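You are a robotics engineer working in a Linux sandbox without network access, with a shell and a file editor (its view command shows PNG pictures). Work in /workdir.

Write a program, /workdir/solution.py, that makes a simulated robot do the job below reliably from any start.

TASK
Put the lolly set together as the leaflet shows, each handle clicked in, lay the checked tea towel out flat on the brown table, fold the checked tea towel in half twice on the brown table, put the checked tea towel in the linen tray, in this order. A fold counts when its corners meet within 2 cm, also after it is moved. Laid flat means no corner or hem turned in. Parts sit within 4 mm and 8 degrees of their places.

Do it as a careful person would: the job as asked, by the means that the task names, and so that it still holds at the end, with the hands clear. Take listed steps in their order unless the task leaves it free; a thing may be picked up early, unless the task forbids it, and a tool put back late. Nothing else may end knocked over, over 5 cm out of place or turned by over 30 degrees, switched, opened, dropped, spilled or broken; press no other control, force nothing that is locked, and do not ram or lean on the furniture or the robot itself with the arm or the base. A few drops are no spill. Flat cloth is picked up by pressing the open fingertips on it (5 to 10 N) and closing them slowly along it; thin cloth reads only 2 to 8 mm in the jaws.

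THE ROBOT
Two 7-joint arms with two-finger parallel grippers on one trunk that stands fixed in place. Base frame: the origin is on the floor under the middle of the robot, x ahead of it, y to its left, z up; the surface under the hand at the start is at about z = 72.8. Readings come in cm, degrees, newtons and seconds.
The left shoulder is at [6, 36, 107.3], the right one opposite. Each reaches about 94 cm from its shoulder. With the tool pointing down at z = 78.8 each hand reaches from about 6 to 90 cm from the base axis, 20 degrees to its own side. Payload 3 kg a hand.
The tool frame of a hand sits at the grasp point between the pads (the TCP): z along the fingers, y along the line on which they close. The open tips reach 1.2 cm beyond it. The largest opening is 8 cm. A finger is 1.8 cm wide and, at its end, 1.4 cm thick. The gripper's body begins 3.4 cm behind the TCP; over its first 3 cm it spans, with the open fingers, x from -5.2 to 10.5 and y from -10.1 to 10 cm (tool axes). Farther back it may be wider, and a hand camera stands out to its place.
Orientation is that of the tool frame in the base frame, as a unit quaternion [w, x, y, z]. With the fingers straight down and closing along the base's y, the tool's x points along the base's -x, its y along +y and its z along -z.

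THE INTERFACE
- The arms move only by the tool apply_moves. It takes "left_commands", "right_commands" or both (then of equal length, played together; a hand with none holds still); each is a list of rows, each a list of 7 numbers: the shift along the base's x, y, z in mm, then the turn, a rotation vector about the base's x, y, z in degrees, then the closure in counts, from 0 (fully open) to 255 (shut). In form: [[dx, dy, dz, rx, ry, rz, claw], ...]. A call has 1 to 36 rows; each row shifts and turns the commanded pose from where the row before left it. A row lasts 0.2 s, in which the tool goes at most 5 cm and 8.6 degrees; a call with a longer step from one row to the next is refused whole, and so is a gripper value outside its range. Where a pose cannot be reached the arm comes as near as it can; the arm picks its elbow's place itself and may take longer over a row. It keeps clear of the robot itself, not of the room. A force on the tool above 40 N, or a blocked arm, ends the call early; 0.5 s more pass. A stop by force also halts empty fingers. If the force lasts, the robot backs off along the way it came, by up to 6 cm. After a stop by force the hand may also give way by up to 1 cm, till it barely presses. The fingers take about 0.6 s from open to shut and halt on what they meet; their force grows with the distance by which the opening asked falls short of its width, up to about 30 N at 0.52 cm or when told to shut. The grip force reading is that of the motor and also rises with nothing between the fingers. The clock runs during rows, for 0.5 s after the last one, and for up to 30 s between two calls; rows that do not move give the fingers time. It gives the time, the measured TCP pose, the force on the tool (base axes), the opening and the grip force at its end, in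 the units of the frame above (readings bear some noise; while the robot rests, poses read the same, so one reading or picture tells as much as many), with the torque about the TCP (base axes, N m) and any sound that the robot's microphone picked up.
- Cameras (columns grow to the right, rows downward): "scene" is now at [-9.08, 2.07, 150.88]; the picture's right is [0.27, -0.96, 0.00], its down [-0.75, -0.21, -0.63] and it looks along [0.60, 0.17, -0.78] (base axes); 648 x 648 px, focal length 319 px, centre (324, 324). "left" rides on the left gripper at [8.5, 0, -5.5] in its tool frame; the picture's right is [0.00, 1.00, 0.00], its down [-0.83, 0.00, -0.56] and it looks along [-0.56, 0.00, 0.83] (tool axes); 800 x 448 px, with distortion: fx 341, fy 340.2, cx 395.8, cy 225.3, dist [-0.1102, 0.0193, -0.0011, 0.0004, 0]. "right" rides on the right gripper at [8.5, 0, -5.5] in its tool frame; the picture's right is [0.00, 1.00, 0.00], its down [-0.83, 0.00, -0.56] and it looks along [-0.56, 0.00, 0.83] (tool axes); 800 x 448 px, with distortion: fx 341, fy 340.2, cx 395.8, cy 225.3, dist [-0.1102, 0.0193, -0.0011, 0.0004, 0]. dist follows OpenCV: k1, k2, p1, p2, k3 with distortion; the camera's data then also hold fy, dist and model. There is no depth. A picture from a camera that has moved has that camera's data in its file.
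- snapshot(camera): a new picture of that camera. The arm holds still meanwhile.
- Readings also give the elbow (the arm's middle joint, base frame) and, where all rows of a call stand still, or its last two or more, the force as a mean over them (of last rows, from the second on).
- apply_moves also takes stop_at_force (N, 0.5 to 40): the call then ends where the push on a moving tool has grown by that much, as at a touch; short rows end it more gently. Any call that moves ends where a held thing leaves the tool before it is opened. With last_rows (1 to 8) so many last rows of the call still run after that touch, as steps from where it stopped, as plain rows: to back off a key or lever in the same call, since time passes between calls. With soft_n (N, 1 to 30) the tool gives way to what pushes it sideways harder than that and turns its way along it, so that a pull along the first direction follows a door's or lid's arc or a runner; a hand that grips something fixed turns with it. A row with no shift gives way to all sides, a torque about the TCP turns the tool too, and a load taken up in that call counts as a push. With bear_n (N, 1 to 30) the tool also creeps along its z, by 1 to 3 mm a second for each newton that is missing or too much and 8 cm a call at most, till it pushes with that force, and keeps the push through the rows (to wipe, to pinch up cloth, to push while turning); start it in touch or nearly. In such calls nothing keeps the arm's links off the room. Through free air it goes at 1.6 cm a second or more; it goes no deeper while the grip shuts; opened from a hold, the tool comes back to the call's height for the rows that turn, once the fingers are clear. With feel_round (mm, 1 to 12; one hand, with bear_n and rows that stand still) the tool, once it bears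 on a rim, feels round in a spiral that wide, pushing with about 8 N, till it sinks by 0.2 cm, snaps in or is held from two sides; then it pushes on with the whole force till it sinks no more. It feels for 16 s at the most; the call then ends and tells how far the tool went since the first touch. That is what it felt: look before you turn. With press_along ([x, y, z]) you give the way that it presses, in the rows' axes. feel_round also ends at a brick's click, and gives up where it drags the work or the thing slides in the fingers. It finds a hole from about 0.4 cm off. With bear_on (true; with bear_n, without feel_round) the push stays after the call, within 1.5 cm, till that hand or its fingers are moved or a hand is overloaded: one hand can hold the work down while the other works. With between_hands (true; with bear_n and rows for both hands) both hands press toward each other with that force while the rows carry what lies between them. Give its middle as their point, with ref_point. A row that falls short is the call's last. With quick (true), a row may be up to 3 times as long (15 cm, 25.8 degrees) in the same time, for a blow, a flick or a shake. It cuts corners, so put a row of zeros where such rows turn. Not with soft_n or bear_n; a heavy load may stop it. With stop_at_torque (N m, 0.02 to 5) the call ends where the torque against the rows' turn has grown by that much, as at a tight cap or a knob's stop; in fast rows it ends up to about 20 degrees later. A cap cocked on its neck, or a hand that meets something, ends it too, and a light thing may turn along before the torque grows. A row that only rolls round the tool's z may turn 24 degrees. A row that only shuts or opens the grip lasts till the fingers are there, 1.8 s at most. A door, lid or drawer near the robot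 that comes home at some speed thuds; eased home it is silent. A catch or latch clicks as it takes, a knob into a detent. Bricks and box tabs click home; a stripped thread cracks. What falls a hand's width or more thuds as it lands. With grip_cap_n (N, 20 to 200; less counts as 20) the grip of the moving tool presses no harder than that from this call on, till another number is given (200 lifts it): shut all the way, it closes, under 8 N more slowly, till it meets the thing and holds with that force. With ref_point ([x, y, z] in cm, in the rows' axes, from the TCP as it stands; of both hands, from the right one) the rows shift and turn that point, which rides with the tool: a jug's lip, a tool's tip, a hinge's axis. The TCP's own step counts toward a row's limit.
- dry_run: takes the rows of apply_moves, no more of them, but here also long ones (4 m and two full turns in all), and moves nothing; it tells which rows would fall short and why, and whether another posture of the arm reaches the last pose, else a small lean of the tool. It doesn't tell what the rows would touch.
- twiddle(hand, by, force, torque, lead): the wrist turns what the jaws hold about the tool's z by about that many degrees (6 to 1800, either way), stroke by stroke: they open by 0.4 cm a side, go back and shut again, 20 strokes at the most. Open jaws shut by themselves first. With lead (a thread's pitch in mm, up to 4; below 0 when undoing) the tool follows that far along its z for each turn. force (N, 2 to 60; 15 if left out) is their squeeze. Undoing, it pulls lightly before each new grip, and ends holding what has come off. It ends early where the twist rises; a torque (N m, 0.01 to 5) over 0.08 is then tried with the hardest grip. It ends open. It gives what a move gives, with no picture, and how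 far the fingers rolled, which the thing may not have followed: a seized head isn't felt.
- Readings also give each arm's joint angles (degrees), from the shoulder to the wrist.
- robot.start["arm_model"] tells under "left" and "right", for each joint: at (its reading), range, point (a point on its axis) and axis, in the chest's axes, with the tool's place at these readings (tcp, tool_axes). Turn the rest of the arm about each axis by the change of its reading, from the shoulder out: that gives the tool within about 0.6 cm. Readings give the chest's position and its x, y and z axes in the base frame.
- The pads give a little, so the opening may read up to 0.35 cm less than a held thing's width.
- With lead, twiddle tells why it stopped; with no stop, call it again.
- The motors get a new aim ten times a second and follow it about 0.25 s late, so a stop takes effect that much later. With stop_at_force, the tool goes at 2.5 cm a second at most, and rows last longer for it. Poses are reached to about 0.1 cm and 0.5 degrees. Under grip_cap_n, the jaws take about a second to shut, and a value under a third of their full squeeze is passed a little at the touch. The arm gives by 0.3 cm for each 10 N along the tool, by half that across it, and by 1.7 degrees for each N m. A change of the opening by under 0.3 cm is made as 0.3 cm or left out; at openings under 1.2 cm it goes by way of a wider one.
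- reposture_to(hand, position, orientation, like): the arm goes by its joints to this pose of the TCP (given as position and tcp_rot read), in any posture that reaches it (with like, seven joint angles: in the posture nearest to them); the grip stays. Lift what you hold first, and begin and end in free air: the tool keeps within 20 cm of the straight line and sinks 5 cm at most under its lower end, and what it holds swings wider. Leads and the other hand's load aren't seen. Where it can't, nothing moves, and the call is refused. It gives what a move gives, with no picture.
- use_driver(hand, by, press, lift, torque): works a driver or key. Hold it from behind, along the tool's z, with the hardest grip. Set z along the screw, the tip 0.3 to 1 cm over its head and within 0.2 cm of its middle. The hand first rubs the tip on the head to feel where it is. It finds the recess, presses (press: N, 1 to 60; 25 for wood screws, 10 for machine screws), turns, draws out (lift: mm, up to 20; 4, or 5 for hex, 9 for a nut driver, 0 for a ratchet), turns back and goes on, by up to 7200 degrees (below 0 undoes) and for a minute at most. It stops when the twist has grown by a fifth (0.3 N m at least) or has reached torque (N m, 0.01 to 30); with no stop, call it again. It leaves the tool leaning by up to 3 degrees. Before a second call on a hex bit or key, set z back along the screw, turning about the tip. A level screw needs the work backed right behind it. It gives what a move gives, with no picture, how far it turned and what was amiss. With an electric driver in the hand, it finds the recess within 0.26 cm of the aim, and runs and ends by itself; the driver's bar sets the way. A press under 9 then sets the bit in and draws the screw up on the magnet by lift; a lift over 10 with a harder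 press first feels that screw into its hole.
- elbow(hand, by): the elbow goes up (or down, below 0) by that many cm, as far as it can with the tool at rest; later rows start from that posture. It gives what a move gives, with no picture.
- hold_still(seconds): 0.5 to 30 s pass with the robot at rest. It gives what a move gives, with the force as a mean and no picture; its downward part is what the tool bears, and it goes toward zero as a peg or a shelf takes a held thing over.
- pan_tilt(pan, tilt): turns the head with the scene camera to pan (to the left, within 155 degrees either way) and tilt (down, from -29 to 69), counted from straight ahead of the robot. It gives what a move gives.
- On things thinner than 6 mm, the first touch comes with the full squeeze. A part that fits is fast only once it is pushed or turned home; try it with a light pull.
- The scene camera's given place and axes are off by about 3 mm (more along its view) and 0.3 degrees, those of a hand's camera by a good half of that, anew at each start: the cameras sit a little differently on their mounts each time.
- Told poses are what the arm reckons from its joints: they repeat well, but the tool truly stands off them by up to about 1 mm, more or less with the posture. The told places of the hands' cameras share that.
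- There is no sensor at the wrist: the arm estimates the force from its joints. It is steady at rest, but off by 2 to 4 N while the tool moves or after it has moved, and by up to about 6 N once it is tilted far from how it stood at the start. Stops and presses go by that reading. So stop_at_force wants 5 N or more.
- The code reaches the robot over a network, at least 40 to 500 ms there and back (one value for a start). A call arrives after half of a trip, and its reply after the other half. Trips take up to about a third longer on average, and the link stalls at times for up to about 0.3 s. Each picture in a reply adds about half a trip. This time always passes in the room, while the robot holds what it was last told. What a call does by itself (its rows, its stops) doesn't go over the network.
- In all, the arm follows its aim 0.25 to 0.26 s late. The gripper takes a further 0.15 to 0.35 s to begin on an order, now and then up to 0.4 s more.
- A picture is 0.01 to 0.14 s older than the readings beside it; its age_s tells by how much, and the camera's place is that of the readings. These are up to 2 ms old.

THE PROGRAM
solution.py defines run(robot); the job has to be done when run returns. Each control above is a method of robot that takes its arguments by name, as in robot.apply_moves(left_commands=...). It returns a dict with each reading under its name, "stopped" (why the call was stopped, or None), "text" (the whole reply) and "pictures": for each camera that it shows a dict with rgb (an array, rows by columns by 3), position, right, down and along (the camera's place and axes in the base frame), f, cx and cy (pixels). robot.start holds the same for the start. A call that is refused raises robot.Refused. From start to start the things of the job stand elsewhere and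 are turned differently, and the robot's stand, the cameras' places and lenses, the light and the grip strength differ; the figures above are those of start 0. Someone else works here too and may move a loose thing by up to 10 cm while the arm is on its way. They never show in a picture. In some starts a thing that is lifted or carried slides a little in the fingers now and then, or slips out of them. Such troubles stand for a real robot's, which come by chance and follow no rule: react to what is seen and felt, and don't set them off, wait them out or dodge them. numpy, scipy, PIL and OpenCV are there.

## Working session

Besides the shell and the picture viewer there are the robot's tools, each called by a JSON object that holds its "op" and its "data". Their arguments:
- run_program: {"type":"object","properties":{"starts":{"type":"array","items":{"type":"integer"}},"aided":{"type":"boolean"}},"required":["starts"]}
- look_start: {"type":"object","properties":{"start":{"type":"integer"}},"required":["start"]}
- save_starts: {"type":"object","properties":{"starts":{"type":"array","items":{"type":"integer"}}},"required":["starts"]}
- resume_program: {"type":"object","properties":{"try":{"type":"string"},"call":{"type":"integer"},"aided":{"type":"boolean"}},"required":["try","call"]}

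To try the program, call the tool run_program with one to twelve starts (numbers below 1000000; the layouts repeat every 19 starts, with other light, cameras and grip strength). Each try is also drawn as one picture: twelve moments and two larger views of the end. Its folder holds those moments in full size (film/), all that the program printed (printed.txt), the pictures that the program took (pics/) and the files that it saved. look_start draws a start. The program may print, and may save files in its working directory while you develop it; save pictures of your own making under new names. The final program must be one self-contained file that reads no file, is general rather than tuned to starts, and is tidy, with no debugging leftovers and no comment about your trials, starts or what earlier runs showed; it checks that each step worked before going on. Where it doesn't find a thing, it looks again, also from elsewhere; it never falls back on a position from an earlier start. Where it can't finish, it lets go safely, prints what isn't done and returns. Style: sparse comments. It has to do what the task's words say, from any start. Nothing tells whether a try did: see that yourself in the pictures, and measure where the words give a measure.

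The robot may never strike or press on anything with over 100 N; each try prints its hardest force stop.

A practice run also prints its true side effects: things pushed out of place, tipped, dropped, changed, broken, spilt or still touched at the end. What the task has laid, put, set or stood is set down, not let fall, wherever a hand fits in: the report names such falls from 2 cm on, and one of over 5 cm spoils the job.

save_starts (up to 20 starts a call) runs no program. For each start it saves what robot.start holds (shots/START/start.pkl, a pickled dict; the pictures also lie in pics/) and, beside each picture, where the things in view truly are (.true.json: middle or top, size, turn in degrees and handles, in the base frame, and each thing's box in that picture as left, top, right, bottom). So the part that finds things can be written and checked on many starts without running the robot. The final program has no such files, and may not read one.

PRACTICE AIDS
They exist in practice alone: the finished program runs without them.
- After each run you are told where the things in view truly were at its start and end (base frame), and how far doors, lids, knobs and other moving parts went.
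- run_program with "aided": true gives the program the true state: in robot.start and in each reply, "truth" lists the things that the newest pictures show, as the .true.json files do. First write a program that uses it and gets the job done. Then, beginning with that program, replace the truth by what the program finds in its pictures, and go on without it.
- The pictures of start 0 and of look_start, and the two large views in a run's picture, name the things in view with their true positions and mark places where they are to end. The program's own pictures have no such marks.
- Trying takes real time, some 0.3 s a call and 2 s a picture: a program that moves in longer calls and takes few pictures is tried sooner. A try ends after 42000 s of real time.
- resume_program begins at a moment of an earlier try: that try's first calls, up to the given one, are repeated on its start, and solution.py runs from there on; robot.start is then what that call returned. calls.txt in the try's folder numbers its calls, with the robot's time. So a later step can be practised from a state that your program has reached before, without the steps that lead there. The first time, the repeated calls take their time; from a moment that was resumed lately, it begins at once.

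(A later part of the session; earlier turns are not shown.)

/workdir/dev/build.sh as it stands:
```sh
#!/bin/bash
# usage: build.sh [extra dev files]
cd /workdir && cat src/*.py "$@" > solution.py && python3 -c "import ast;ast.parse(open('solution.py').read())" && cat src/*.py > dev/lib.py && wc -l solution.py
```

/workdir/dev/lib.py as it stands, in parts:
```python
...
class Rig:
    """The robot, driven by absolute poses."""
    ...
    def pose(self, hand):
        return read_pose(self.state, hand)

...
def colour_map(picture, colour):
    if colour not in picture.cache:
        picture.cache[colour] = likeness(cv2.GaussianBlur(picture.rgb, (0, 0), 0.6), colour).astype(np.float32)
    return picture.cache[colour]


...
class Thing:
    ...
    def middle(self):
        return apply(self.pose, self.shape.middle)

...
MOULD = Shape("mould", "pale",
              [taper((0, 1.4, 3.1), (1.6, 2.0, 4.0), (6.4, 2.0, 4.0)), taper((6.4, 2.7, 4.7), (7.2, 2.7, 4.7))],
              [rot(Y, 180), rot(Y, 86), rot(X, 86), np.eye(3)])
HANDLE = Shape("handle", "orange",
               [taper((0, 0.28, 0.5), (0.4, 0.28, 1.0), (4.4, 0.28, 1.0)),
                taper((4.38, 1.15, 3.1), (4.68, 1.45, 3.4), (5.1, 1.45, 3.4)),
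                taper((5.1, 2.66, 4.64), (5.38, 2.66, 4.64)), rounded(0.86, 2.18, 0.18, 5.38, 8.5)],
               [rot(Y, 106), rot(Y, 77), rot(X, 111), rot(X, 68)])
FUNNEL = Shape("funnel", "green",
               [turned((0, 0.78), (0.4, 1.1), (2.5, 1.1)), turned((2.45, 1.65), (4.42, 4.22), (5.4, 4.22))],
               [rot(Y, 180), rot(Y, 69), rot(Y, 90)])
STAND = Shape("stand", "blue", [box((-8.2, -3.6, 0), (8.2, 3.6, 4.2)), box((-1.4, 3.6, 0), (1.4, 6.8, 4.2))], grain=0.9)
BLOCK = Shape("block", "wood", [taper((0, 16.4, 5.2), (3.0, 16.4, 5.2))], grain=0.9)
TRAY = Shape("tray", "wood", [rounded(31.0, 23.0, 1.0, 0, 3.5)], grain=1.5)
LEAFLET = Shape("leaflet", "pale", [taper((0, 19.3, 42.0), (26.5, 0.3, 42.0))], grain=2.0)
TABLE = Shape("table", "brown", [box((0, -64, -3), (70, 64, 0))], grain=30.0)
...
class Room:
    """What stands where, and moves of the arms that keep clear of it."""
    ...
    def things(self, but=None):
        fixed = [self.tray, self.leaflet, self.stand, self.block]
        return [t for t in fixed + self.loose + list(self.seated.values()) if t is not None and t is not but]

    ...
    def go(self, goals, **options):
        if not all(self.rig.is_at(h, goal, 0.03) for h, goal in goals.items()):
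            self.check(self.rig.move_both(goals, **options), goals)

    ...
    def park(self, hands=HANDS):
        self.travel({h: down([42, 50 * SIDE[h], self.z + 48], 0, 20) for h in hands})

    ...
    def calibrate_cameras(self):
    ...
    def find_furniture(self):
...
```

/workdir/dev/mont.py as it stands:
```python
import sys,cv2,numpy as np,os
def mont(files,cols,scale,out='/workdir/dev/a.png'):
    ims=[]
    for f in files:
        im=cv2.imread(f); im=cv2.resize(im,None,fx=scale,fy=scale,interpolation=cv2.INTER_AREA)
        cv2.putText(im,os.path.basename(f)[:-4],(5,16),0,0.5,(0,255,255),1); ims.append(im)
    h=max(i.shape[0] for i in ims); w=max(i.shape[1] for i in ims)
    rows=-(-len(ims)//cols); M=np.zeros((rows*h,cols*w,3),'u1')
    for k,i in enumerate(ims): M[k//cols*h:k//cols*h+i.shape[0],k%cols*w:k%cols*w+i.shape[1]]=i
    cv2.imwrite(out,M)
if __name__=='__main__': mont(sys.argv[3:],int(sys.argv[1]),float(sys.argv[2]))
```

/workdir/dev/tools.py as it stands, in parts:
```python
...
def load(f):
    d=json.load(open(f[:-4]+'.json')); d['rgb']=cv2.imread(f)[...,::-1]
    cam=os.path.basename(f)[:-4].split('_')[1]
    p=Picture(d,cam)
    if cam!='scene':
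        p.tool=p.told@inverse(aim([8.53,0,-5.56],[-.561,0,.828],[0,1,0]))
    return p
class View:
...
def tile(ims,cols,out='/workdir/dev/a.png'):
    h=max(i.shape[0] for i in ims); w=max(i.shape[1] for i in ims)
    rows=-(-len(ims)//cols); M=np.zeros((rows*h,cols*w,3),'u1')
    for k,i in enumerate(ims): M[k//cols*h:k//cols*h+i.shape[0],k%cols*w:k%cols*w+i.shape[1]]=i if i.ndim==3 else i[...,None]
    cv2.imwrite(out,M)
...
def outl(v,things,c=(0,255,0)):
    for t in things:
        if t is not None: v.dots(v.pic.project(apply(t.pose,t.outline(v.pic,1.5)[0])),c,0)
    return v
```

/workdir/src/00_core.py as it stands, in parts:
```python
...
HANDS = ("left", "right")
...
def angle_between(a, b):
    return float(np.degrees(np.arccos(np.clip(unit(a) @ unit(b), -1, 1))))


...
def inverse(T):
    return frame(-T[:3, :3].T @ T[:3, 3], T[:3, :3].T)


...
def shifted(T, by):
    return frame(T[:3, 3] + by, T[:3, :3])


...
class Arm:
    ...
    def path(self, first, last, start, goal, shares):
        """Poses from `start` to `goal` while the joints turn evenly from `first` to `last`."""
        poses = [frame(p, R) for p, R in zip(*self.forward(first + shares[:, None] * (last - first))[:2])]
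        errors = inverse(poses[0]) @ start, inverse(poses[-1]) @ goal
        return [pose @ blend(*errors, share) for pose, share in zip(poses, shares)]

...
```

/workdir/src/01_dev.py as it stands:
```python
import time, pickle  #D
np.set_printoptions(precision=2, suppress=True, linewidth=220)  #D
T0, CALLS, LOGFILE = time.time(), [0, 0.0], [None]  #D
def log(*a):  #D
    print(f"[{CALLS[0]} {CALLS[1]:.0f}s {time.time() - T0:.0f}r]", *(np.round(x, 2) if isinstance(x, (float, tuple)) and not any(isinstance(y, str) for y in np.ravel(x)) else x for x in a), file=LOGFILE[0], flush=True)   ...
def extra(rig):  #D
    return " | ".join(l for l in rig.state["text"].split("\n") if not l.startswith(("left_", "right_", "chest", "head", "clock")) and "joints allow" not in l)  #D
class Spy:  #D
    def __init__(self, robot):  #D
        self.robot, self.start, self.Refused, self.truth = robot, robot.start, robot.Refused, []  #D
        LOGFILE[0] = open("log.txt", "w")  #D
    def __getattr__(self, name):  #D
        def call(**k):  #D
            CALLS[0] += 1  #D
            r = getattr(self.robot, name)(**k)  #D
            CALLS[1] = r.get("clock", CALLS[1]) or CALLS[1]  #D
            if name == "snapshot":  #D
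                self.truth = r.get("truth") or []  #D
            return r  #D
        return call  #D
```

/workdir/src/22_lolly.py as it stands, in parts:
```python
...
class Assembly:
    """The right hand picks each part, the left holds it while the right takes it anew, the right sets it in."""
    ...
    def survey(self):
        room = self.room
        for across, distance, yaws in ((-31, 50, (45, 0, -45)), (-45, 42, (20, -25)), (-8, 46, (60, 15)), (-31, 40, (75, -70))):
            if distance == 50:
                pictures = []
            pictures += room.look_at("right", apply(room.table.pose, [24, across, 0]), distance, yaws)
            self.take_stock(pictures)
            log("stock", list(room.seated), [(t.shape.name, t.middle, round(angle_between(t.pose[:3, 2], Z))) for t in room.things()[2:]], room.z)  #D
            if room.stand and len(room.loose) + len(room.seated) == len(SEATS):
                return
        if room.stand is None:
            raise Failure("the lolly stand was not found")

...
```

```bash
cd /workdir && cat >> src/01_dev.py <<'E'
def dump(room, name, **more):  #D
    t = lambda x: None if x is None else (x.shape.name, x.pose)  #D
    pickle.dump(dict({k: t(getattr(room, k)) for k in ("table", "tray", "leaflet", "stand", "block")}, loose=[t(x) for x in room.loose], seated={k: t(x) for k, x in room.seated.items()}, heap=room.heap, errors=room.rig.mount_errors, mounts=room.rig.mounts, **more), open(name, "wb"))  #D
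E
python3 - <<'E'
s=open('/workdir/src/22_lolly.py').read()
s=s.replace('''[(t.shape.name, t.middle, round(angle_between(t.pose[:3, 2], Z))) for t in room.things()[2:]], room.z)  #D''','''" ".join(f"{t.shape.name[0]}{np.round(t.middle[:2], 1)}{angle_between(t.pose[:3, 2], Z):.0f}" for t in [room.stand, room.block] + room.loose if t), room.z)  #D
            dump(room, f"room{CALLS[0]}.pkl")  #D''')
open('/workdir/src/22_lolly.py','w').write(s)
E
cat > dev/x3.py <<'E'
def run(robot):
    robot = Spy(robot)
    room = Room(Rig(robot))
    room.go({h: shifted(room.rig.pose(h), [-4, 0, 10]) for h in HANDS})
    room.park()
    room.calibrate_cameras()
    room.find_furniture()
    Assembly(room).survey()
E
dev/build.sh dev/x3.py; ls runs/013_start1/pics; python3 dev/mont.py 2 1 runs/013_start1/pics/0{08,09,11,12}_right.png
```

```text
1433 solution.py
000_left.json
000_left.png
000_right.json
000_right.png
000_scene.json
000_scene.png
001_left.json
001_left.png
002_right.json
002_right.png
008_left.json
008_left.png
009_right.json
009_right.png
011_left.json
011_left.png
012_right.json
012_right.png
015_scene.json
015_scene.png
018_right.json
018_right.png
022_right.json
022_right.png
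026_right.json
026_right.png
030_right.json
030_right.png
032_right.json
032_right.png[ WARN:0@0.006] global loadsave.cpp:275 findDecoder imread_('runs/013_start1/pics/008_right.png'): can't open/read file: check file path/integrity
Traceback (most recent call last):
  File "/workdir/dev/mont.py", line 11, in <module>
    if __name__=='__main__': mont(sys.argv[3:],int(sys.argv[1]),float(sys.argv[2]))
                             ~~~~^^^^^^^^^^^^^^^^^^^^^^^^^^^^^^^^^^^^^^^^^^^^^^^^^^
  File "/workdir/dev/mont.py", line 5, in mont
    im=cv2.imread(f); im=cv2.resize(im,None,fx=scale,fy=scale,interpolation=cv2.INTER_AREA)
                         ~~~~~~~~~~^^^^^^^^^^^^^^^^^^^^^^^^^^^^^^^^^^^^^^^^^^^^^^^^^^^^^^^^
cv2.error: OpenCV(4.12.0) /io/opencv/modules/imgproc/src/resize.cpp:4208: error: (-215:Assertion failed) !ssize.empty() in function 'resize'
```

View /workdir/dev/a.png

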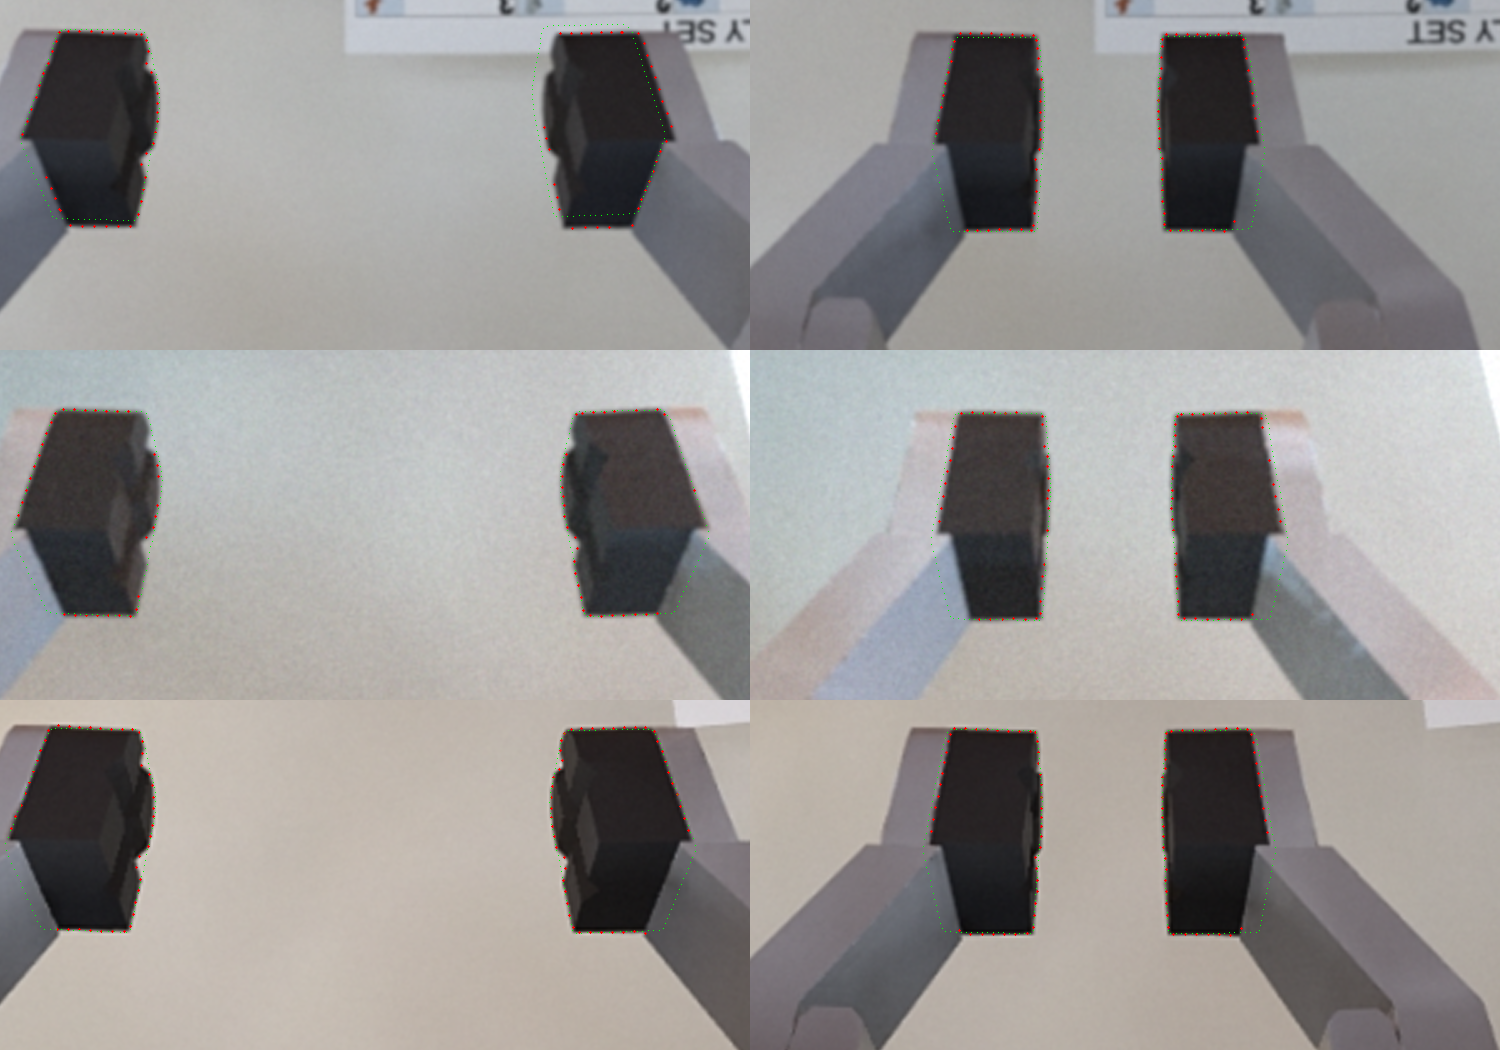

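{"op": "run_program", "data": {"starts": [0,1,2,4,6,7,8,9,10,11,16,17], "aided": true}}

```text
start 0: the program ran to its end; ended at 57 s after 40 calls; force stops 0; side effects: none; picture: runs/014_start0/film.png
truly, at the start (base frame, cm): 
truly, at the end (base frame, cm):

start 1: the program ran to its end; ended at 25 s after 22 calls; force stops 0; side effects: none; picture: runs/014_start1/film.png
truly, at the start (base frame, cm): 
truly, at the end (base frame, cm):

start 2: the program ran to its end; ended at 64 s after 40 calls; force stops 0; side effects: none; picture: runs/014_start2/film.png
truly, at the start (base frame, cm): 
truly, at the end (base frame, cm):

start 4: the program ran to its end; ended at 44 s after 28 calls; force stops 0; side effects: none; picture: runs/014_start4/film.png
truly, at the start (base frame, cm): 
truly, at the end (base frame, cm):

start 6: the program ran to its end; ended at 23 s after 22 calls; force stops 0; side effects: none; picture: runs/014_start6/film.png
truly, at the start (base frame, cm): 
truly, at the end (base frame, cm):

start 7: the program ran to its end; ended at 23 s after 22 calls; force stops 0; side effects: none; picture: runs/014_start7/film.png
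truly, at the start (base frame, cm): 
truly, at the end (base frame, cm):

start 8: the program ran to its end; ended at 24 s after 22 calls; force stops 0; side effects: none; picture: runs/014_start8/film.png
truly, at the start (base frame, cm): 
truly, at the end (base frame, cm):

start 9: the program ran to its end; ended at 78 s after 41 calls; force stops 0; side effects: none; picture: runs/014_start9/film.png
truly, at the start (base frame, cm): 
truly, at the end (base frame, cm):

start 10: the program ran to its end; ended at 68 s after 40 calls; force stops 0; side effects: none; picture: runs/014_start10/film.png
truly, at the start (base frame, cm): 
truly, at the end (base frame, cm):

start 11: the program ran to its end; ended at 23 s after 22 calls; force stops 0; side effects: none; picture: runs/014_start11/film.png
truly, at the start (base frame, cm): 
truly, at the end (base frame, cm):

start 16: the program ran to its end; ended at 36 s after 26 calls; force stops 0; side effects: none; picture: runs/014_start16/film.png
truly, at the start (base frame, cm): 
truly, at the end (base frame, cm):

start 17: the program ran to its end; ended at 62 s after 42 calls; force stops 0; side effects: none; picture: runs/014_start17/film.png
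truly, at the start (base frame, cm): 
truly, at the end (base frame, cm):
```

{"op": "run_program", "data": {"starts": [3,5,12,13,14,15,18], "aided": true}}

```text
start 3: the program ran to its end; ended at 26 s after 22 calls; force stops 0; side effects: none; picture: runs/015_start3/film.png
truly, at the start (base frame, cm): lolly stand middle [63.0, -27.6, 74.4], turned -85.0 degrees; filling funnel middle [51.0, -14.8, 75.0], turned -75.0 degrees; lolly mould middle [49.4, -27.3, 75.9], turned -84.0 degrees; lolly mould middle [51.5, -33.3, 75.9], turned -75.0 degrees; lolly mould middle [51.5, -40.9, 75.9], turned -77.0 degrees; lolly handle middle [61.5, -1.7, 73.9], turned 158.0 degrees; lolly handle middle [60.4, -46.4, 73.9], turned 132.0 degrees; lolly handle middle [71.0, -12.3, 73.9], turned -178.0 degrees; checked tea towel middle [54.2, 15.1, 74.5], its own corners [[47.0, 10.7, 73.2], [54.8, 3.4, 72.3], [64.9, 24.6, 72.3], [46.8, 21.0, 74.9]], 21% lying open; brown table top [71.8, 11.7, 72.3], turned -79.0 degrees; tray top [53.4, 56.0, 72.9], turned -96.0 degrees; drying block middle [75.9, -26.7, 73.8], turned -79.0 degrees
truly, at the end (base frame, cm): lolly stand middle [63.0, -27.6, 74.4], turned -85.0 degrees; filling funnel middle [51.0, -14.8, 75.0], turned -75.0 degrees; lolly mould middle [49.4, -27.3, 75.9], turned -84.0 degrees; lolly mould middle [51.5, -33.3, 75.9], turned -75.0 degrees; lolly mould middle [51.5, -40.9, 75.9], turned -77.0 degrees; lolly handle middle [61.5, -1.7, 73.9], turned 158.0 degrees; lolly handle middle [60.4, -46.4, 73.9], turned 132.0 degrees; lolly handle middle [71.0, -12.3, 73.9], turned -178.0 degrees; checked tea towel middle [54.2, 15.1, 74.5], its own corners [[47.0, 10.7, 73.2], [54.8, 3.4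, 72.3], [64.9, 24.6, 72.3], [46.8, 21.0, 74.9]], 21% lying open; brown table top [71.8, 11.7, 72.3], turned -79.0 degrees; tray top [53.4, 56.0, 72.9], turned -96.0 degrees; drying block middle [75.9, -26.7, 73.8], turned -79.0 degrees

start 5: the program ran to its end; ended at 58 s after 40 calls; force stops 0; side effects: none; picture: runs/015_start5/film.png
truly, at the start (base frame, cm): lolly stand middle [60.4, -19.5, 74.7], turned 81.0 degrees; filling funnel middle [35.9, -26.0, 75.3], turned -92.0 degrees; lolly mould middle [47.7, -21.2, 76.2], turned -92.0 degrees; lolly mould middle [43.5, -29.9, 76.2], turned -131.0 degrees; lolly mould middle [38.1, -48.9, 76.2], turned -92.0 degrees; lolly handle middle [42.8, -33.3, 74.2], turned -168.0 degrees; lolly handle middle [67.0, -39.0, 74.2], turned 25.0 degrees; lolly handle middle [59.2, -55.9, 74.2], turned 117.0 degrees; checked tea towel middle [52.1, 3.1, 74.8], its own corners [[42.5, 1.3, 72.7], [48.6, -10.2, 73.3], [64.3, 8.8, 72.7], [51.7, 16.6, 72.9]], 25% lying open; brown table top [66.9, -2.7, 72.6], turned -101.0 degrees; tray top [69.3, 44.1, 73.2], turned -117.0 degrees; drying block middle [56.3, -39.9, 74.1], turned -101.0 degrees; linen tray middle [69.3, 44.1, 74.4], turned -117.0 degrees; lolly set leaflet middle [83.8, -39.8, 85.9], turned -99.0 degrees
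truly, at the end (base frame, cm): lolly stand middle [60.4, -19.5, 74.7], turned 81.0 degrees; filling funnel middle [35.9, -26.0, 75.3], turned -92.0 degrees; lolly mould middle [47.7, -21.2, 76.2], turned -92.0 degrees; lolly mould middle [43.5, -29.9, 76.2], turned -131.0 degrees; lolly mould middle [38.1, -48.9, 76.2], turned -92.0 degrees; lolly handle middle [42.8, -33.3, 74.2], turned -168.0 degrees; lolly handle middle [67.0, -39.0, 74.2], turned 25.0 degrees; lolly handle middle [59.2, -55.9, 74.2], turned 117.0 degrees; checked tea towel middle [52.1, 3.1, 74.8], its own corners [[42.5, 1.3, 72.7], [48.6, -10.2, 73.3], [64.3, 8.8, 72.7], [51.7, 16.6, 72.9]], 25% lying open; brown table top [66.9, -2.7, 72.6], turned -101.0 degrees; tray top [69.3, 44.1, 73.2], turned -117.0 degrees; drying block middle [56.3, -39.9, 74.1], turned -101.0 degrees; lolly set leaflet middle [83.8, -39.8, 85.9], turned -99.0 degrees

start 12: the program ran to its end; ended at 29 s after 22 calls; force stops 0; side effects: none; picture: runs/015_start12/film.png
truly, at the start (base frame, cm): lolly stand middle [54.6, -48.9, 75.2], turned -92.0 degrees; filling funnel middle [46.9, -25.6, 75.8], turned -81.0 degrees; lolly mould middle [54.1, -29.7, 76.7], turned -94.0 degrees; lolly mould middle [42.5, -43.4, 76.7], turned -106.0 degrees; lolly mould middle [40.8, -54.7, 76.7], turned -67.0 degrees; lolly handle middle [49.8, -66.2, 74.7], turned 57.0 degrees; lolly handle middle [68.7, -27.7, 74.7], turned 33.0 degrees; lolly handle middle [71.2, -66.3, 74.7], turned -37.0 degrees; checked tea towel middle [65.9, -8.3, 75.2], its own corners [[58.9, -14.6, 73.2], [69.7, -19.7, 76.4], [72.1, 2.3, 73.2], [63.0, -4.1, 77.9]], 24% lying open; brown table top [78.6, -14.6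, 73.1], turned -102.0 degrees; tray top [74.7, 31.3, 73.7], turned -121.0 degrees; drying block middle [67.5, -51.6, 74.6], turned -102.0 degrees; lolly set leaflet middle [93.2, -49.8, 86.3], turned -103.0 degrees
truly, at the end (base frame, cm): lolly stand middle [54.6, -48.9, 75.2], turned -92.0 degrees; filling funnel middle [46.9, -25.6, 75.8], turned -81.0 degrees; lolly mould middle [54.1, -29.7, 76.7], turned -94.0 degrees; lolly mould middle [42.5, -43.4, 76.7], turned -106.0 degrees; lolly mould middle [40.8, -54.7, 76.7], turned -67.0 degrees; lolly handle middle [49.8, -66.2, 74.7], turned 57.0 degrees; lolly handle middle [68.7, -27.7, 74.7], turned 33.0 degrees; lolly handle middle [71.2, -66.3, 74.7], turned -37.0 degrees; checked tea towel middle [65.9, -8.3, 75.2], its own corners [[58.9, -14.6, 73.2], [69.7, -19.7, 76.4], [72.1, 2.3, 73.2], [63.0, -4.1, 77.9]], 24% lying open; brown table top [78.6, -14.6, 73.1], turned -102.0 degrees; tray top [74.7, 31.3, 73.7], turned -121.0 degrees; drying block middle [67.5, -51.6, 74.6], turned -102.0 degrees

start 13: the program ran to its end; ended at 23 s after 22 calls; force stops 0; side effects: none; picture: runs/015_start13/film.png
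truly, at the start (base frame, cm): lolly stand middle [63.2, -24.7, 75.1], turned -84.0 degrees; filling funnel middle [46.2, -9.8, 75.7], turned -95.0 degrees; lolly mould middle [55.9, -9.8, 76.6], turned -90.0 degrees; lolly mould middle [51.9, -18.6, 76.6], turned -96.0 degrees; lolly mould middle [50.9, -37.4, 76.6], turned -78.0 degrees; lolly handle middle [54.1, 0.1, 74.6], turned 65.0 degrees; lolly handle middle [62.6, -42.0, 74.6], turned 114.0 degrees; lolly handle middle [68.7, -7.9, 74.6], turned 146.0 degrees; checked tea towel middle [65.1, 17.1, 75.1], its own corners [[56.9, 12.7, 73.1], [64.3, 4.2, 74.3], [75.3, 28.1, 73.1], [60.7, 28.8, 73.2]], 25% lying open; brown table top [74.2, 15.3, 73.0], turned -84.0 degrees; tray top [60.6, 60.0, 73.6], turned -95.0 degrees; drying block middle [75.0, -23.3, 74.5], turned -84.0 degrees; lolly set leaflet middle [95.6, -16.6, 86.2], turned -72.0 degrees
truly, at the end (base frame, cm): lolly stand middle [63.2, -24.7, 75.1], turned -84.0 degrees; filling funnel middle [46.2, -9.8, 75.7], turned -95.0 degrees; lolly mould middle [55.9, -9.8, 76.6], turned -90.0 degrees; lolly mould middle [51.9, -18.6, 76.6], turned -96.0 degrees; lolly mould middle [50.9, -37.4, 76.6], turned -78.0 degrees; lolly handle middle [54.1, 0.1, 74.6], turned 65.0 degrees; lolly handle middle [62.6, -42.0, 74.6], turned 114.0 degrees; lolly handle middle [68.7, -7.9, 74.6], turned 146.0 degrees; checked tea towel middle [65.1, 17.1, 75.1], its own corners [[56.9, 12.7, 73.1], [64.3, 4.2, 74.3], [75.3, 28.1, 73.1], [60.7, 28.8, 73.2]], 25% lying open; brown table top [74.2, 15.3, 73.0], turned -84.0 degrees; tray top [60.6, 60.0, 73.6], turned -95.0 degrees; drying block middle [75.0, -23.3, 74.5], turned -84.0 degrees

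start 14: the program ran to its end; ended at 24 s after 23 calls; force stops 0; side effects: none; picture: runs/015_start14/film.png
truly, at the start (base frame, cm): lolly stand middle [58.5, -27.6, 74.7], turned -8.0 degrees; filling funnel middle [40.2, -34.3, 75.3], turned -103.0 degrees; lolly mould middle [39.8, -43.5, 76.2], turned -91.0 degrees; lolly mould middle [40.8, -50.5, 76.2], turned -103.0 degrees; lolly mould middle [39.1, -59.0, 76.2], turned -77.0 degrees; lolly handle middle [49.8, -37.2, 74.2], turned 17.0 degrees; lolly handle middle [48.4, -57.4, 74.2], turned 69.0 degrees; lolly handle middle [63.2, -71.5, 74.2], turned -68.0 degrees; checked tea towel middle [69.2, -8.4, 74.7], its own corners [[61.9, -11.6, 72.7], [72.9, -20.6, 73.9], [77.8, 1.1, 72.8], [65.4, -0.4, 77.3]], 22% lying open; brown table top [75.1, -16.3, 72.6], turned -101.0 degrees; tray top [73.9, 26.3, 73.2], turned -111.0 degrees; drying block middle [64.2, -53.3, 74.1], turned -101.0 degrees
truly, at the end (base frame, cm): lolly stand middle [58.5, -27.6, 74.7], turned -8.0 degrees; filling funnel middle [40.2, -34.3, 75.3], turned -103.0 degrees; lolly mould middle [39.8, -43.5, 76.2], turned -91.0 degrees; lolly mould middle [40.8, -50.5, 76.2], turned -103.0 degrees; lolly mould middle [39.1, -59.0, 76.2], turned -77.0 degrees; lolly handle middle [49.8, -37.2, 74.2], turned 17.0 degrees; lolly handle middle [48.4, -57.4, 74.2], turned 69.0 degrees; lolly handle middle [63.2, -71.5, 74.2], turned -68.0 degrees; checked tea towel middle [69.2, -8.4, 74.7], its own corners [[61.9, -11.6, 72.7], [72.9, -20.6, 73.9], [77.8, 1.1, 72.8], [65.4, -0.4, 77.3]], 22% lying open; brown table top [75.1, -16.3, 72.6], turned -101.0 degrees; tray top [73.9, 26.3, 73.2], turned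 -111.0 degrees; drying block middle [64.2, -53.3, 74.1], turned -101.0 degrees

start 15: the program ran to its end; ended at 27 s after 22 calls; force stops 0; side effects: none; picture: runs/015_start15/film.png
truly, at the start (base frame, cm): lolly stand middle [54.6, -35.0, 74.9], turned -114.0 degrees; filling funnel middle [45.9, -16.1, 75.5], turned -112.0 degrees; lolly mould middle [44.5, -30.6, 76.4], turned -105.0 degrees; lolly mould middle [48.0, -49.8, 76.4], turned -118.0 degrees; lolly mould middle [39.8, -34.5, 76.4], turned -111.0 degrees; lolly handle middle [60.7, -20.6, 74.4], turned 177.0 degrees; lolly handle middle [74.2, -28.6, 74.4], turned 101.0 degrees; lolly handle middle [63.5, -58.3, 74.4], turned -44.0 degrees; checked tea towel middle [72.4, 1.5, 74.9], its own corners [[65.0, -5.5, 72.9], [76.4, -12.1, 76.0], [79.9, 12.8, 72.9], [65.2, 17.0, 72.9]], 29% lying open; brown table top [78.0, -6.4, 72.8], turned -103.0 degrees; tray top [72.7, 34.8, 73.4], turned -88.0 degrees; linen tray middle [72.7, 34.8, 74.5], turned -88.0 degrees; drying block middle [65.8, -43.1, 74.3], turned -103.0 degrees
truly, at the end (base frame, cm): lolly stand middle [54.6, -35.0, 74.9], turned -114.0 degrees; filling funnel middle [45.9, -16.1, 75.5], turned -112.0 degrees; lolly mould middle [44.5, -30.6, 76.4], turned -105.0 degrees; lolly mould middle [48.0, -49.8, 76.4], turned -118.0 degrees; lolly mould middle [39.8, -34.5, 76.4], turned -111.0 degrees; lolly handle middle [60.7, -20.6, 74.4], turned 177.0 degrees; lolly handle middle [74.2, -28.6, 74.4], turned 101.0 degrees; lolly handle middle [63.5, -58.3, 74.4], turned -44.0 degrees; checked tea towel middle [72.4, 1.5, 74.9], its own corners [[65.0, -5.5, 72.9], [76.4, -12.1, 76.0],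 [79.9, 12.8, 72.9], [65.2, 17.0, 72.9]], 29% lying open; brown table top [78.0, -6.4, 72.8], turned -103.0 degrees; tray top [72.7, 34.8, 73.4], turned -88.0 degrees; drying block middle [65.8, -43.1, 74.3], turned -103.0 degrees

start 18: the program ran to its end; ended at 30 s after 22 calls; force stops 0; side effects: none; picture: runs/015_start18/film.png
truly, at the start (base frame, cm): 
truly, at the end (base frame, cm):
```

```bash
cd /workdir; grep -H stock runs/01[45]*/log.txt | cut -c6-; grep -h mount runs/01[45]*/log.txt | awk '{print $NF}' | sort | head -3
```

```text
014_start0/log.txt:[22 24s 28r] stock [] s[55.8 -8.6]0 b[ 70.1 -14.1]0 f[40.6 -8. ]180 h[ 75.2 -30.8]106 m[ 46.6 -18.7]180 m[ 50.3 -24.5]180 m[ 56.6 -20.9]180 72.67
014_start0/log.txt:[28 32s 45r] stock [] s[55.7 -8.5]0 b[ 70.  -14.1]0 f[40.6 -8. ]180 h[ 75.1 -30.7]106 m[ 46.6 -18.7]180 m[ 50.3 -24.5]180 m[ 56.6 -20.9]180 72.67
014_start0/log.txt:[34 43s 64r] stock [] s[55.7 -8.6]0 b[ 70.  -14.1]0 f[40.6 -8. ]180 h[ 75.1 -30.7]106 m[ 46.6 -18.7]180 m[ 50.3 -24.5]180 m[ 56.6 -20.9]180 72.67
014_start0/log.txt:[40 57s 79r] stock [] s[55.7 -8.6]0 b[ 70.  -14.1]0 f[40.6 -8. ]180 h[ 75.1 -30.8]106 m[ 46.6 -18.7]180 m[ 50.3 -24.5]180 m[ 56.6 -20.9]180 72.67
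014_start1/log.txt:[22 24s 38r] stock [] s[ 57.6 -32.2]0 b[ 68.  -38.4]0 f[ 48.5 -12.1]180 h[ 74.3 -18.6]106 h[ 71.1 -56.1]106 h[ 49.2 -52.5]106 m[ 46.9 -29. ]180 m[ 41.6 -41.2]180 m[ 45.2 -36.1]180 72.97
014_start10/log.txt:[22 26s 39r] stock [] s[ 78.1 -24.5]0 b[70.  -2.6]0 f[45.6  8. ]180 h[81.9  4.7]106 h[79.  -8.2]68 m[ 61.7 -10.9]180 m[ 62.8 -20.9]180 m[ 50.3 -11.5]180 72.97
014_start10/log.txt:[28 37s 60r] stock [] s[ 78.2 -24.5]0 b[70.  -2.6]0 f[45.6  8.1]180 h[81.9  4.7]106 h[79.  -8.1]68 m[ 61.7 -10.9]180 m[ 62.8 -20.9]180 m[ 50.3 -11.5]180 72.97
014_start10/log.txt:[34 50s 84r] stock [] s[ 78.1 -24.5]0 b[70.  -2.6]0 f[45.6  8.1]180 h[81.9  4.7]106 h[79.  -8.2]68 m[ 62.8 -20.9]180 m[ 61.7 -10.9]180 m[ 50.3 -11.5]180 72.97
014_start10/log.txt:[40 68s 104r] stock [] s[ 78.1 -24.5]0 b[70.  -2.6]0 f[45.6  8.1]180 h[81.9  4.7]106 h[79.  -8.2]68 m[ 62.8 -20.9]180 m[ 61.7 -10.9]180 m[ 50.3 -11.5]180 72.97
014_start11/log.txt:[22 23s 31r] stock [] s[ 60.8 -23.2]0 b[ 72.8 -19.2]0 f[40.6 -0.6]180 h[ 72.1 -33.6]106 h[ 53.  -42.1]106 h[62.1  3.7]106 m[51.6 -7.9]180 m[ 49. -23.]180 m[ 52.  -28.9]180 73.89
014_start16/log.txt:[26 36s 44r] stock [] s[ 55.2 -24.2]0 b[ 65.5 -34.8]0 f[ 42.2 -14.9]180 h[ 54.9 -50.9]106 h[ 72.4 -13.6]106 h[ 70.5 -42.2]111 m[ 51.1 -36.5]180 m[ 40.8 -26.5]180 m[ 38.3 -33.4]180 72.02
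014_start17/log.txt:[23 25s 35r] stock [] s[ 63.9 -16.6]0 b[ 73.8 -16.9]0 h[ 77.3 -30.9]106 h[ 68.9 -31.8]106 h[47.3  6.1]111 m[ 51.5 -19.7]180 m[ 51.7 -12.7]180 m[ 47. -26.]180 72.86
014_start17/log.txt:[29 34s 47r] stock [] s[ 63.9 -16.6]0 b[ 73.8 -16.9]0 f[50.1 -1.1]180 h[ 77.3 -30.8]106 h[ 68.8 -31.7]106 m[ 51.5 -19.6]180 m[ 51.7 -12.7]180 m[ 47. -26.]180 72.86
014_start17/log.txt:[36 47s 67r] stock [] s[ 63.9 -16.6]0 b[ 73.8 -16.9]0 f[50.1 -1.2]180 h[ 77.2 -30.8]106 h[ 68.8 -31.7]106 m[ 51.7 -12.7]180 m[ 51.5 -19.6]180 m[ 47. -26.]180 72.86
014_start17/log.txt:[42 62s 86r] stock [] s[ 63.9 -16.6]0 b[ 73.8 -16.9]0 f[50.1 -1.3]180 h[ 77.2 -30.8]106 h[ 68.8 -31.7]106 m[ 51.7 -12.7]180 m[ 51.5 -19.6]180 m[ 47. -26.]180 72.86
014_start2/log.txt:[22 25s 32r] stock [] s[ 56.7 -34.2]0 b[ 69.4 -35.1]0 f[ 42.7 -21.3]180 h[ 66.1 -50.6]106 h[ 78.3 -44.5]106 m[ 55.4 -49.6]180 m[ 41.1 -30.1]180 m[ 45.6 -37.3]180 73.13
014_start2/log.txt:[28 36s 43r] stock [] s[ 56.7 -34.2]0 b[ 69.4 -35.1]0 f[ 42.7 -21.3]180 h[ 66.1 -50.6]106 h[ 78.3 -44.5]106 m[ 55.4 -49.6]180 m[ 41.1 -30.1]180 m[ 45.6 -37.3]180 73.13
014_start2/log.txt:[34 48s 65r] stock [] s[ 56.7 -34.2]0 b[ 69.4 -35.1]0 f[ 42.7 -21.4]180 h[ 66.1 -50.6]106 h[ 78.3 -44.5]106 m[ 55.4 -49.6]180 m[ 41.1 -30.1]180 m[ 45.7 -37.3]180 73.13
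014_start2/log.txt:[40 64s 89r] stock [] s[ 56.7 -34.2]0 b[ 69.4 -35.1]0 f[ 42.7 -21.4]180 h[ 66.1 -50.6]106 h[ 78.4 -44.5]106 m[ 55.4 -49.6]180 m[ 45.7 -37.3]180 m[ 41.1 -30.1]180 73.13
014_start4/log.txt:[22 30s 42r] stock [] s[ 59.7 -16.2]0 b[ 60.5 -37.9]0 f[ 39.2 -11.9]180 h[ 49.4 -37.8]106 h[ 66.5 -44.2]111 m[ 37.2 -31.9]180 m[ 40.4 -45.3]180 m[ 39.4 -24.8]180 72.23
014_start4/log.txt:[28 43s 59r] stock [] s[ 59.7 -16.2]0 b[ 60.6 -37.9]0 f[ 39.2 -11.9]180 h[ 66.5 -44.2]111 h[ 49.5 -37.7]111 h[ 46.  -28.1]106 m[ 37.2 -31.9]180 m[ 40.4 -45.3]180 m[ 39.4 -24.8]180 72.23
014_start6/log.txt:[22 23s 37r] stock [] s[ 58.8 -19.3]0 b[ 70.6 -12.3]0 f[50.4 -5.8]180 h[ 83.6 -23.5]106 h[53.7  6.9]106 h[69.7 13.1]106 m[ 48.8 -27.4]180 m[ 41.5 -10.5]180 m[ 46.6 -17.8]180 73.53
014_start7/log.txt:[22 23s 36r] stock [] s[ 52.3 -58.8]0 b[ 65.6 -52.4]0 f[ 50.6 -26.6]180 h[ 66.  -69.4]106 h[ 61.9 -34.4]106 h[ 40.  -60.4]106 m[ 49.7 -42.8]180 m[ 42.7 -41.3]180 m[ 44.2 -50.2]180 72.87
014_start8/log.txt:[22 24s 26r] stock [] s[ 55.1 -26.9]0 b[ 67.2 -42.2]0 f[ 41.1 -20. ]180 h[ 59.9 -61.1]106 h[ 55.2 -43. ]106 h[ 49.3 -52.1]106 m[ 42.8 -34.9]180 m[ 45.6 -42.4]180 m[ 40.2 -52. ]180 72.2
014_start9/log.txt:[23 30s 41r] stock [] s[ 45.7 -50.4]0 b[ 58.2 -43.4]0 f[ 33.3 -17.6]180 h[ 64.4 -47.6]106 h[ 61.6 -20.8]106 m[ 41.1 -33.4]180 m[ 34.3 -34.2]180 m[ 33.6 -54.2]180 72.03
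014_start9/log.txt:[29 43s 65r] stock [] s[ 45.7 -50.3]0 b[ 58.2 -43.3]0 f[ 33.3 -17.7]180 h[ 64.3 -47.6]106 h[ 61.6 -20.8]106 h[ 44.  -21.5]106 m[ 41.1 -33.4]180 m[ 34.3 -34.2]180 72.03
014_start9/log.txt:[35 58s 89r] stock [] s[ 45.7 -50.3]0 b[ 58.2 -43.3]0 f[ 33.2 -17.7]180 h[ 64.3 -47.6]106 h[ 61.5 -20.9]106 m[ 41.1 -33.5]180 m[ 34.3 -34.3]180 72.03
014_start9/log.txt:[41 77s 112r] stock [] s[ 45.7 -50.3]0 b[ 58.2 -43.4]0 f[ 33.2 -17.7]180 h[ 64.3 -47.6]106 h[ 61.5 -20.9]106 m[ 41.1 -33.5]180 m[ 34.3 -34.2]180 m[ 33.6 -54.1]180 72.03
015_start12/log.txt:[22 28s 33r] stock [] s[ 54.7 -49. ]0 b[ 67.5 -51.7]0 f[ 47.  -25.6]180 h[ 68.7 -27.9]106 h[ 71.1 -66.2]106 h[ 49.8 -66.3]106 m[ 54.2 -29.8]180 m[ 42.5 -43.4]180 m[ 40.8 -54.7]180 73.1
015_start13/log.txt:[22 23s 26r] stock [] s[ 63.  -24.6]0 b[ 74.9 -23.3]0 f[46.  -9.7]180 h[53.9  0.1]106 h[68.5 -7.8]106 h[ 62.4 -42. ]106 m[55.6 -9.7]180 m[ 51.7 -18.5]180 m[ 50.6 -37.3]180 73.04
015_start14/log.txt:[23 24s 28r] stock [] s[ 58.6 -27.6]0 b[ 64.3 -53.3]0 f[ 40.2 -34.2]180 h[ 63.1 -71.3]106 h[ 49.8 -37.2]106 h[ 48.4 -57.4]106 m[ 39.8 -43.4]180 m[ 40.8 -50.4]180 m[ 39.1 -59. ]180 72.73
015_start15/log.txt:[22 26s 29r] stock [] s[ 54.5 -35.1]0 b[ 65.7 -43.3]0 f[ 45.8 -15.9]180 h[ 63.4 -58.4]106 h[ 74.3 -28.7]106 h[ 61.  -20.2]111 m[ 44.4 -30.6]180 m[ 39.6 -34.5]180 m[ 47.8 -50. ]180 72.69
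015_start18/log.txt:[22 30s 34r] stock [] s[ 55.3 -29.3]0 b[ 60.4 -54.7]0 f[ 40.9 -36.5]180 h[ 50.3 -41.8]106 h[ 70.6 -49.5]106 h[ 47.1 -58.2]106 m[ 46.3 -49.4]180 m[ 36.6 -49.4]180 m[ 37.4 -63.7]180 73.17
015_start3/log.txt:[22 26s 32r] stock [] s[ 63.1 -27.6]0 b[ 76.  -26.8]0 f[ 51.1 -14.7]180 h[61.7 -1.7]106 h[ 71.1 -12.4]106 h[ 60.4 -46.6]106 m[ 49.4 -27.3]180 m[ 51.5 -33.3]180 m[ 51.4 -41. ]180 72.28
015_start5/log.txt:[22 21s 24r] stock [] s[ 60.5 -19.3]0 b[ 56.4 -39.8]0 h[ 59.3 -56. ]106 h[ 67.1 -38.9]106 m[ 47.7 -21. ]180 m[ 38.  -48.9]180 m[ 43.5 -29.7]180 72.62
015_start5/log.txt:[28 31s 38r] stock [] s[ 60.5 -19.3]0 b[ 56.3 -39.8]0 f[ 35.9 -25.8]180 h[ 67.1 -38.9]106 h[ 59.2 -55.9]106 m[ 38.  -48.9]180 m[ 47.7 -21. ]180 m[ 43.5 -29.7]180 72.62
015_start5/log.txt:[34 43s 51r] stock [] s[ 60.4 -19.4]0 b[ 56.3 -39.8]0 f[ 35.8 -25.9]180 h[ 66.8 -39. ]106 h[ 59.1 -55.9]106 m[ 47.6 -21.1]180 m[ 38.  -48.8]180 m[ 43.4 -29.8]180 72.62
015_start5/log.txt:[40 58s 68r] stock [] s[ 60.4 -19.3]0 b[ 56.4 -39.8]0 f[ 35.8 -25.9]180 h[ 66.9 -39. ]106 h[ 59.2 -56. ]106 m[ 38.  -48.9]180 m[ 47.7 -21. ]180 m[ 43.5 -29.8]180 72.62
0.42
0.5
0.57
```

```bash
cd /workdir && cat >> dev/tools.py <<'E'
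SH={s.name:s for s in (MOULD,HANDLE,FUNNEL,STAND,BLOCK,TRAY,LEAFLET,TABLE)}
def rundir(r): return sorted(glob.glob(f'/workdir/runs/{r}'))[-1]
def load_room(r,rig=None,which=-1):
    f=sorted(glob.glob(rundir(r)+'/room*.pkl'),key=lambda f:int(f.split('room')[-1][:-4]))[which]
    d=pickle.load(open(f,'rb')); room=Room(rig); t=lambda x:None if x is None else Thing(SH[x[0]],x[1])
    for k in ("table","tray","leaflet","stand","block"): setattr(room,k,t(d[k]))
    room.loose=[t(x) for x in d['loose']]; room.seated={k:t(x) for k,x in d['seated'].items()}; room.heap=d['heap']; room.d=d
    return room
def run_pic(r,f,room,opening=1.5):
    if isinstance(f,int): f=glob.glob(rundir(r)+f'/pics/{f:03d}_*.png')[0]
    p=load(f); p.file=os.path.basename(f)
    if p.camera!='scene':
        p.tool=p.told@inverse(room.d['mounts'][p.camera]); p.pose=p.told@room.d['errors'][p.camera]; p.opening=opening
    return p
def survey_pics(r,room):
    fs=sorted(glob.glob(rundir(r)+'/pics/*.png')); k=max(i for i,f in enumerate(fs) if 'scene' in f)
    return run_pic(r,fs[k],room),[run_pic(r,f,room) for f in fs[k+1:]]
E
cd dev; cat > m6.py <<'E'
from tools import *
ims=[]
for s in (0,2,10,9):
    r=f'01[45]_start{s}'; room=load_room(r); sc,ps=survey_pics(r,room)
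    p=ps[1]
    ims+= [outl(View(p),room.things()).im, (255*np.dstack([colour_map(p,'pale'),colour_map(p,'wood'),colour_map(p,'orange')])).astype('u1')]
tile(ims,2)
E
python3 m6.py
```

```text
(no output)
```

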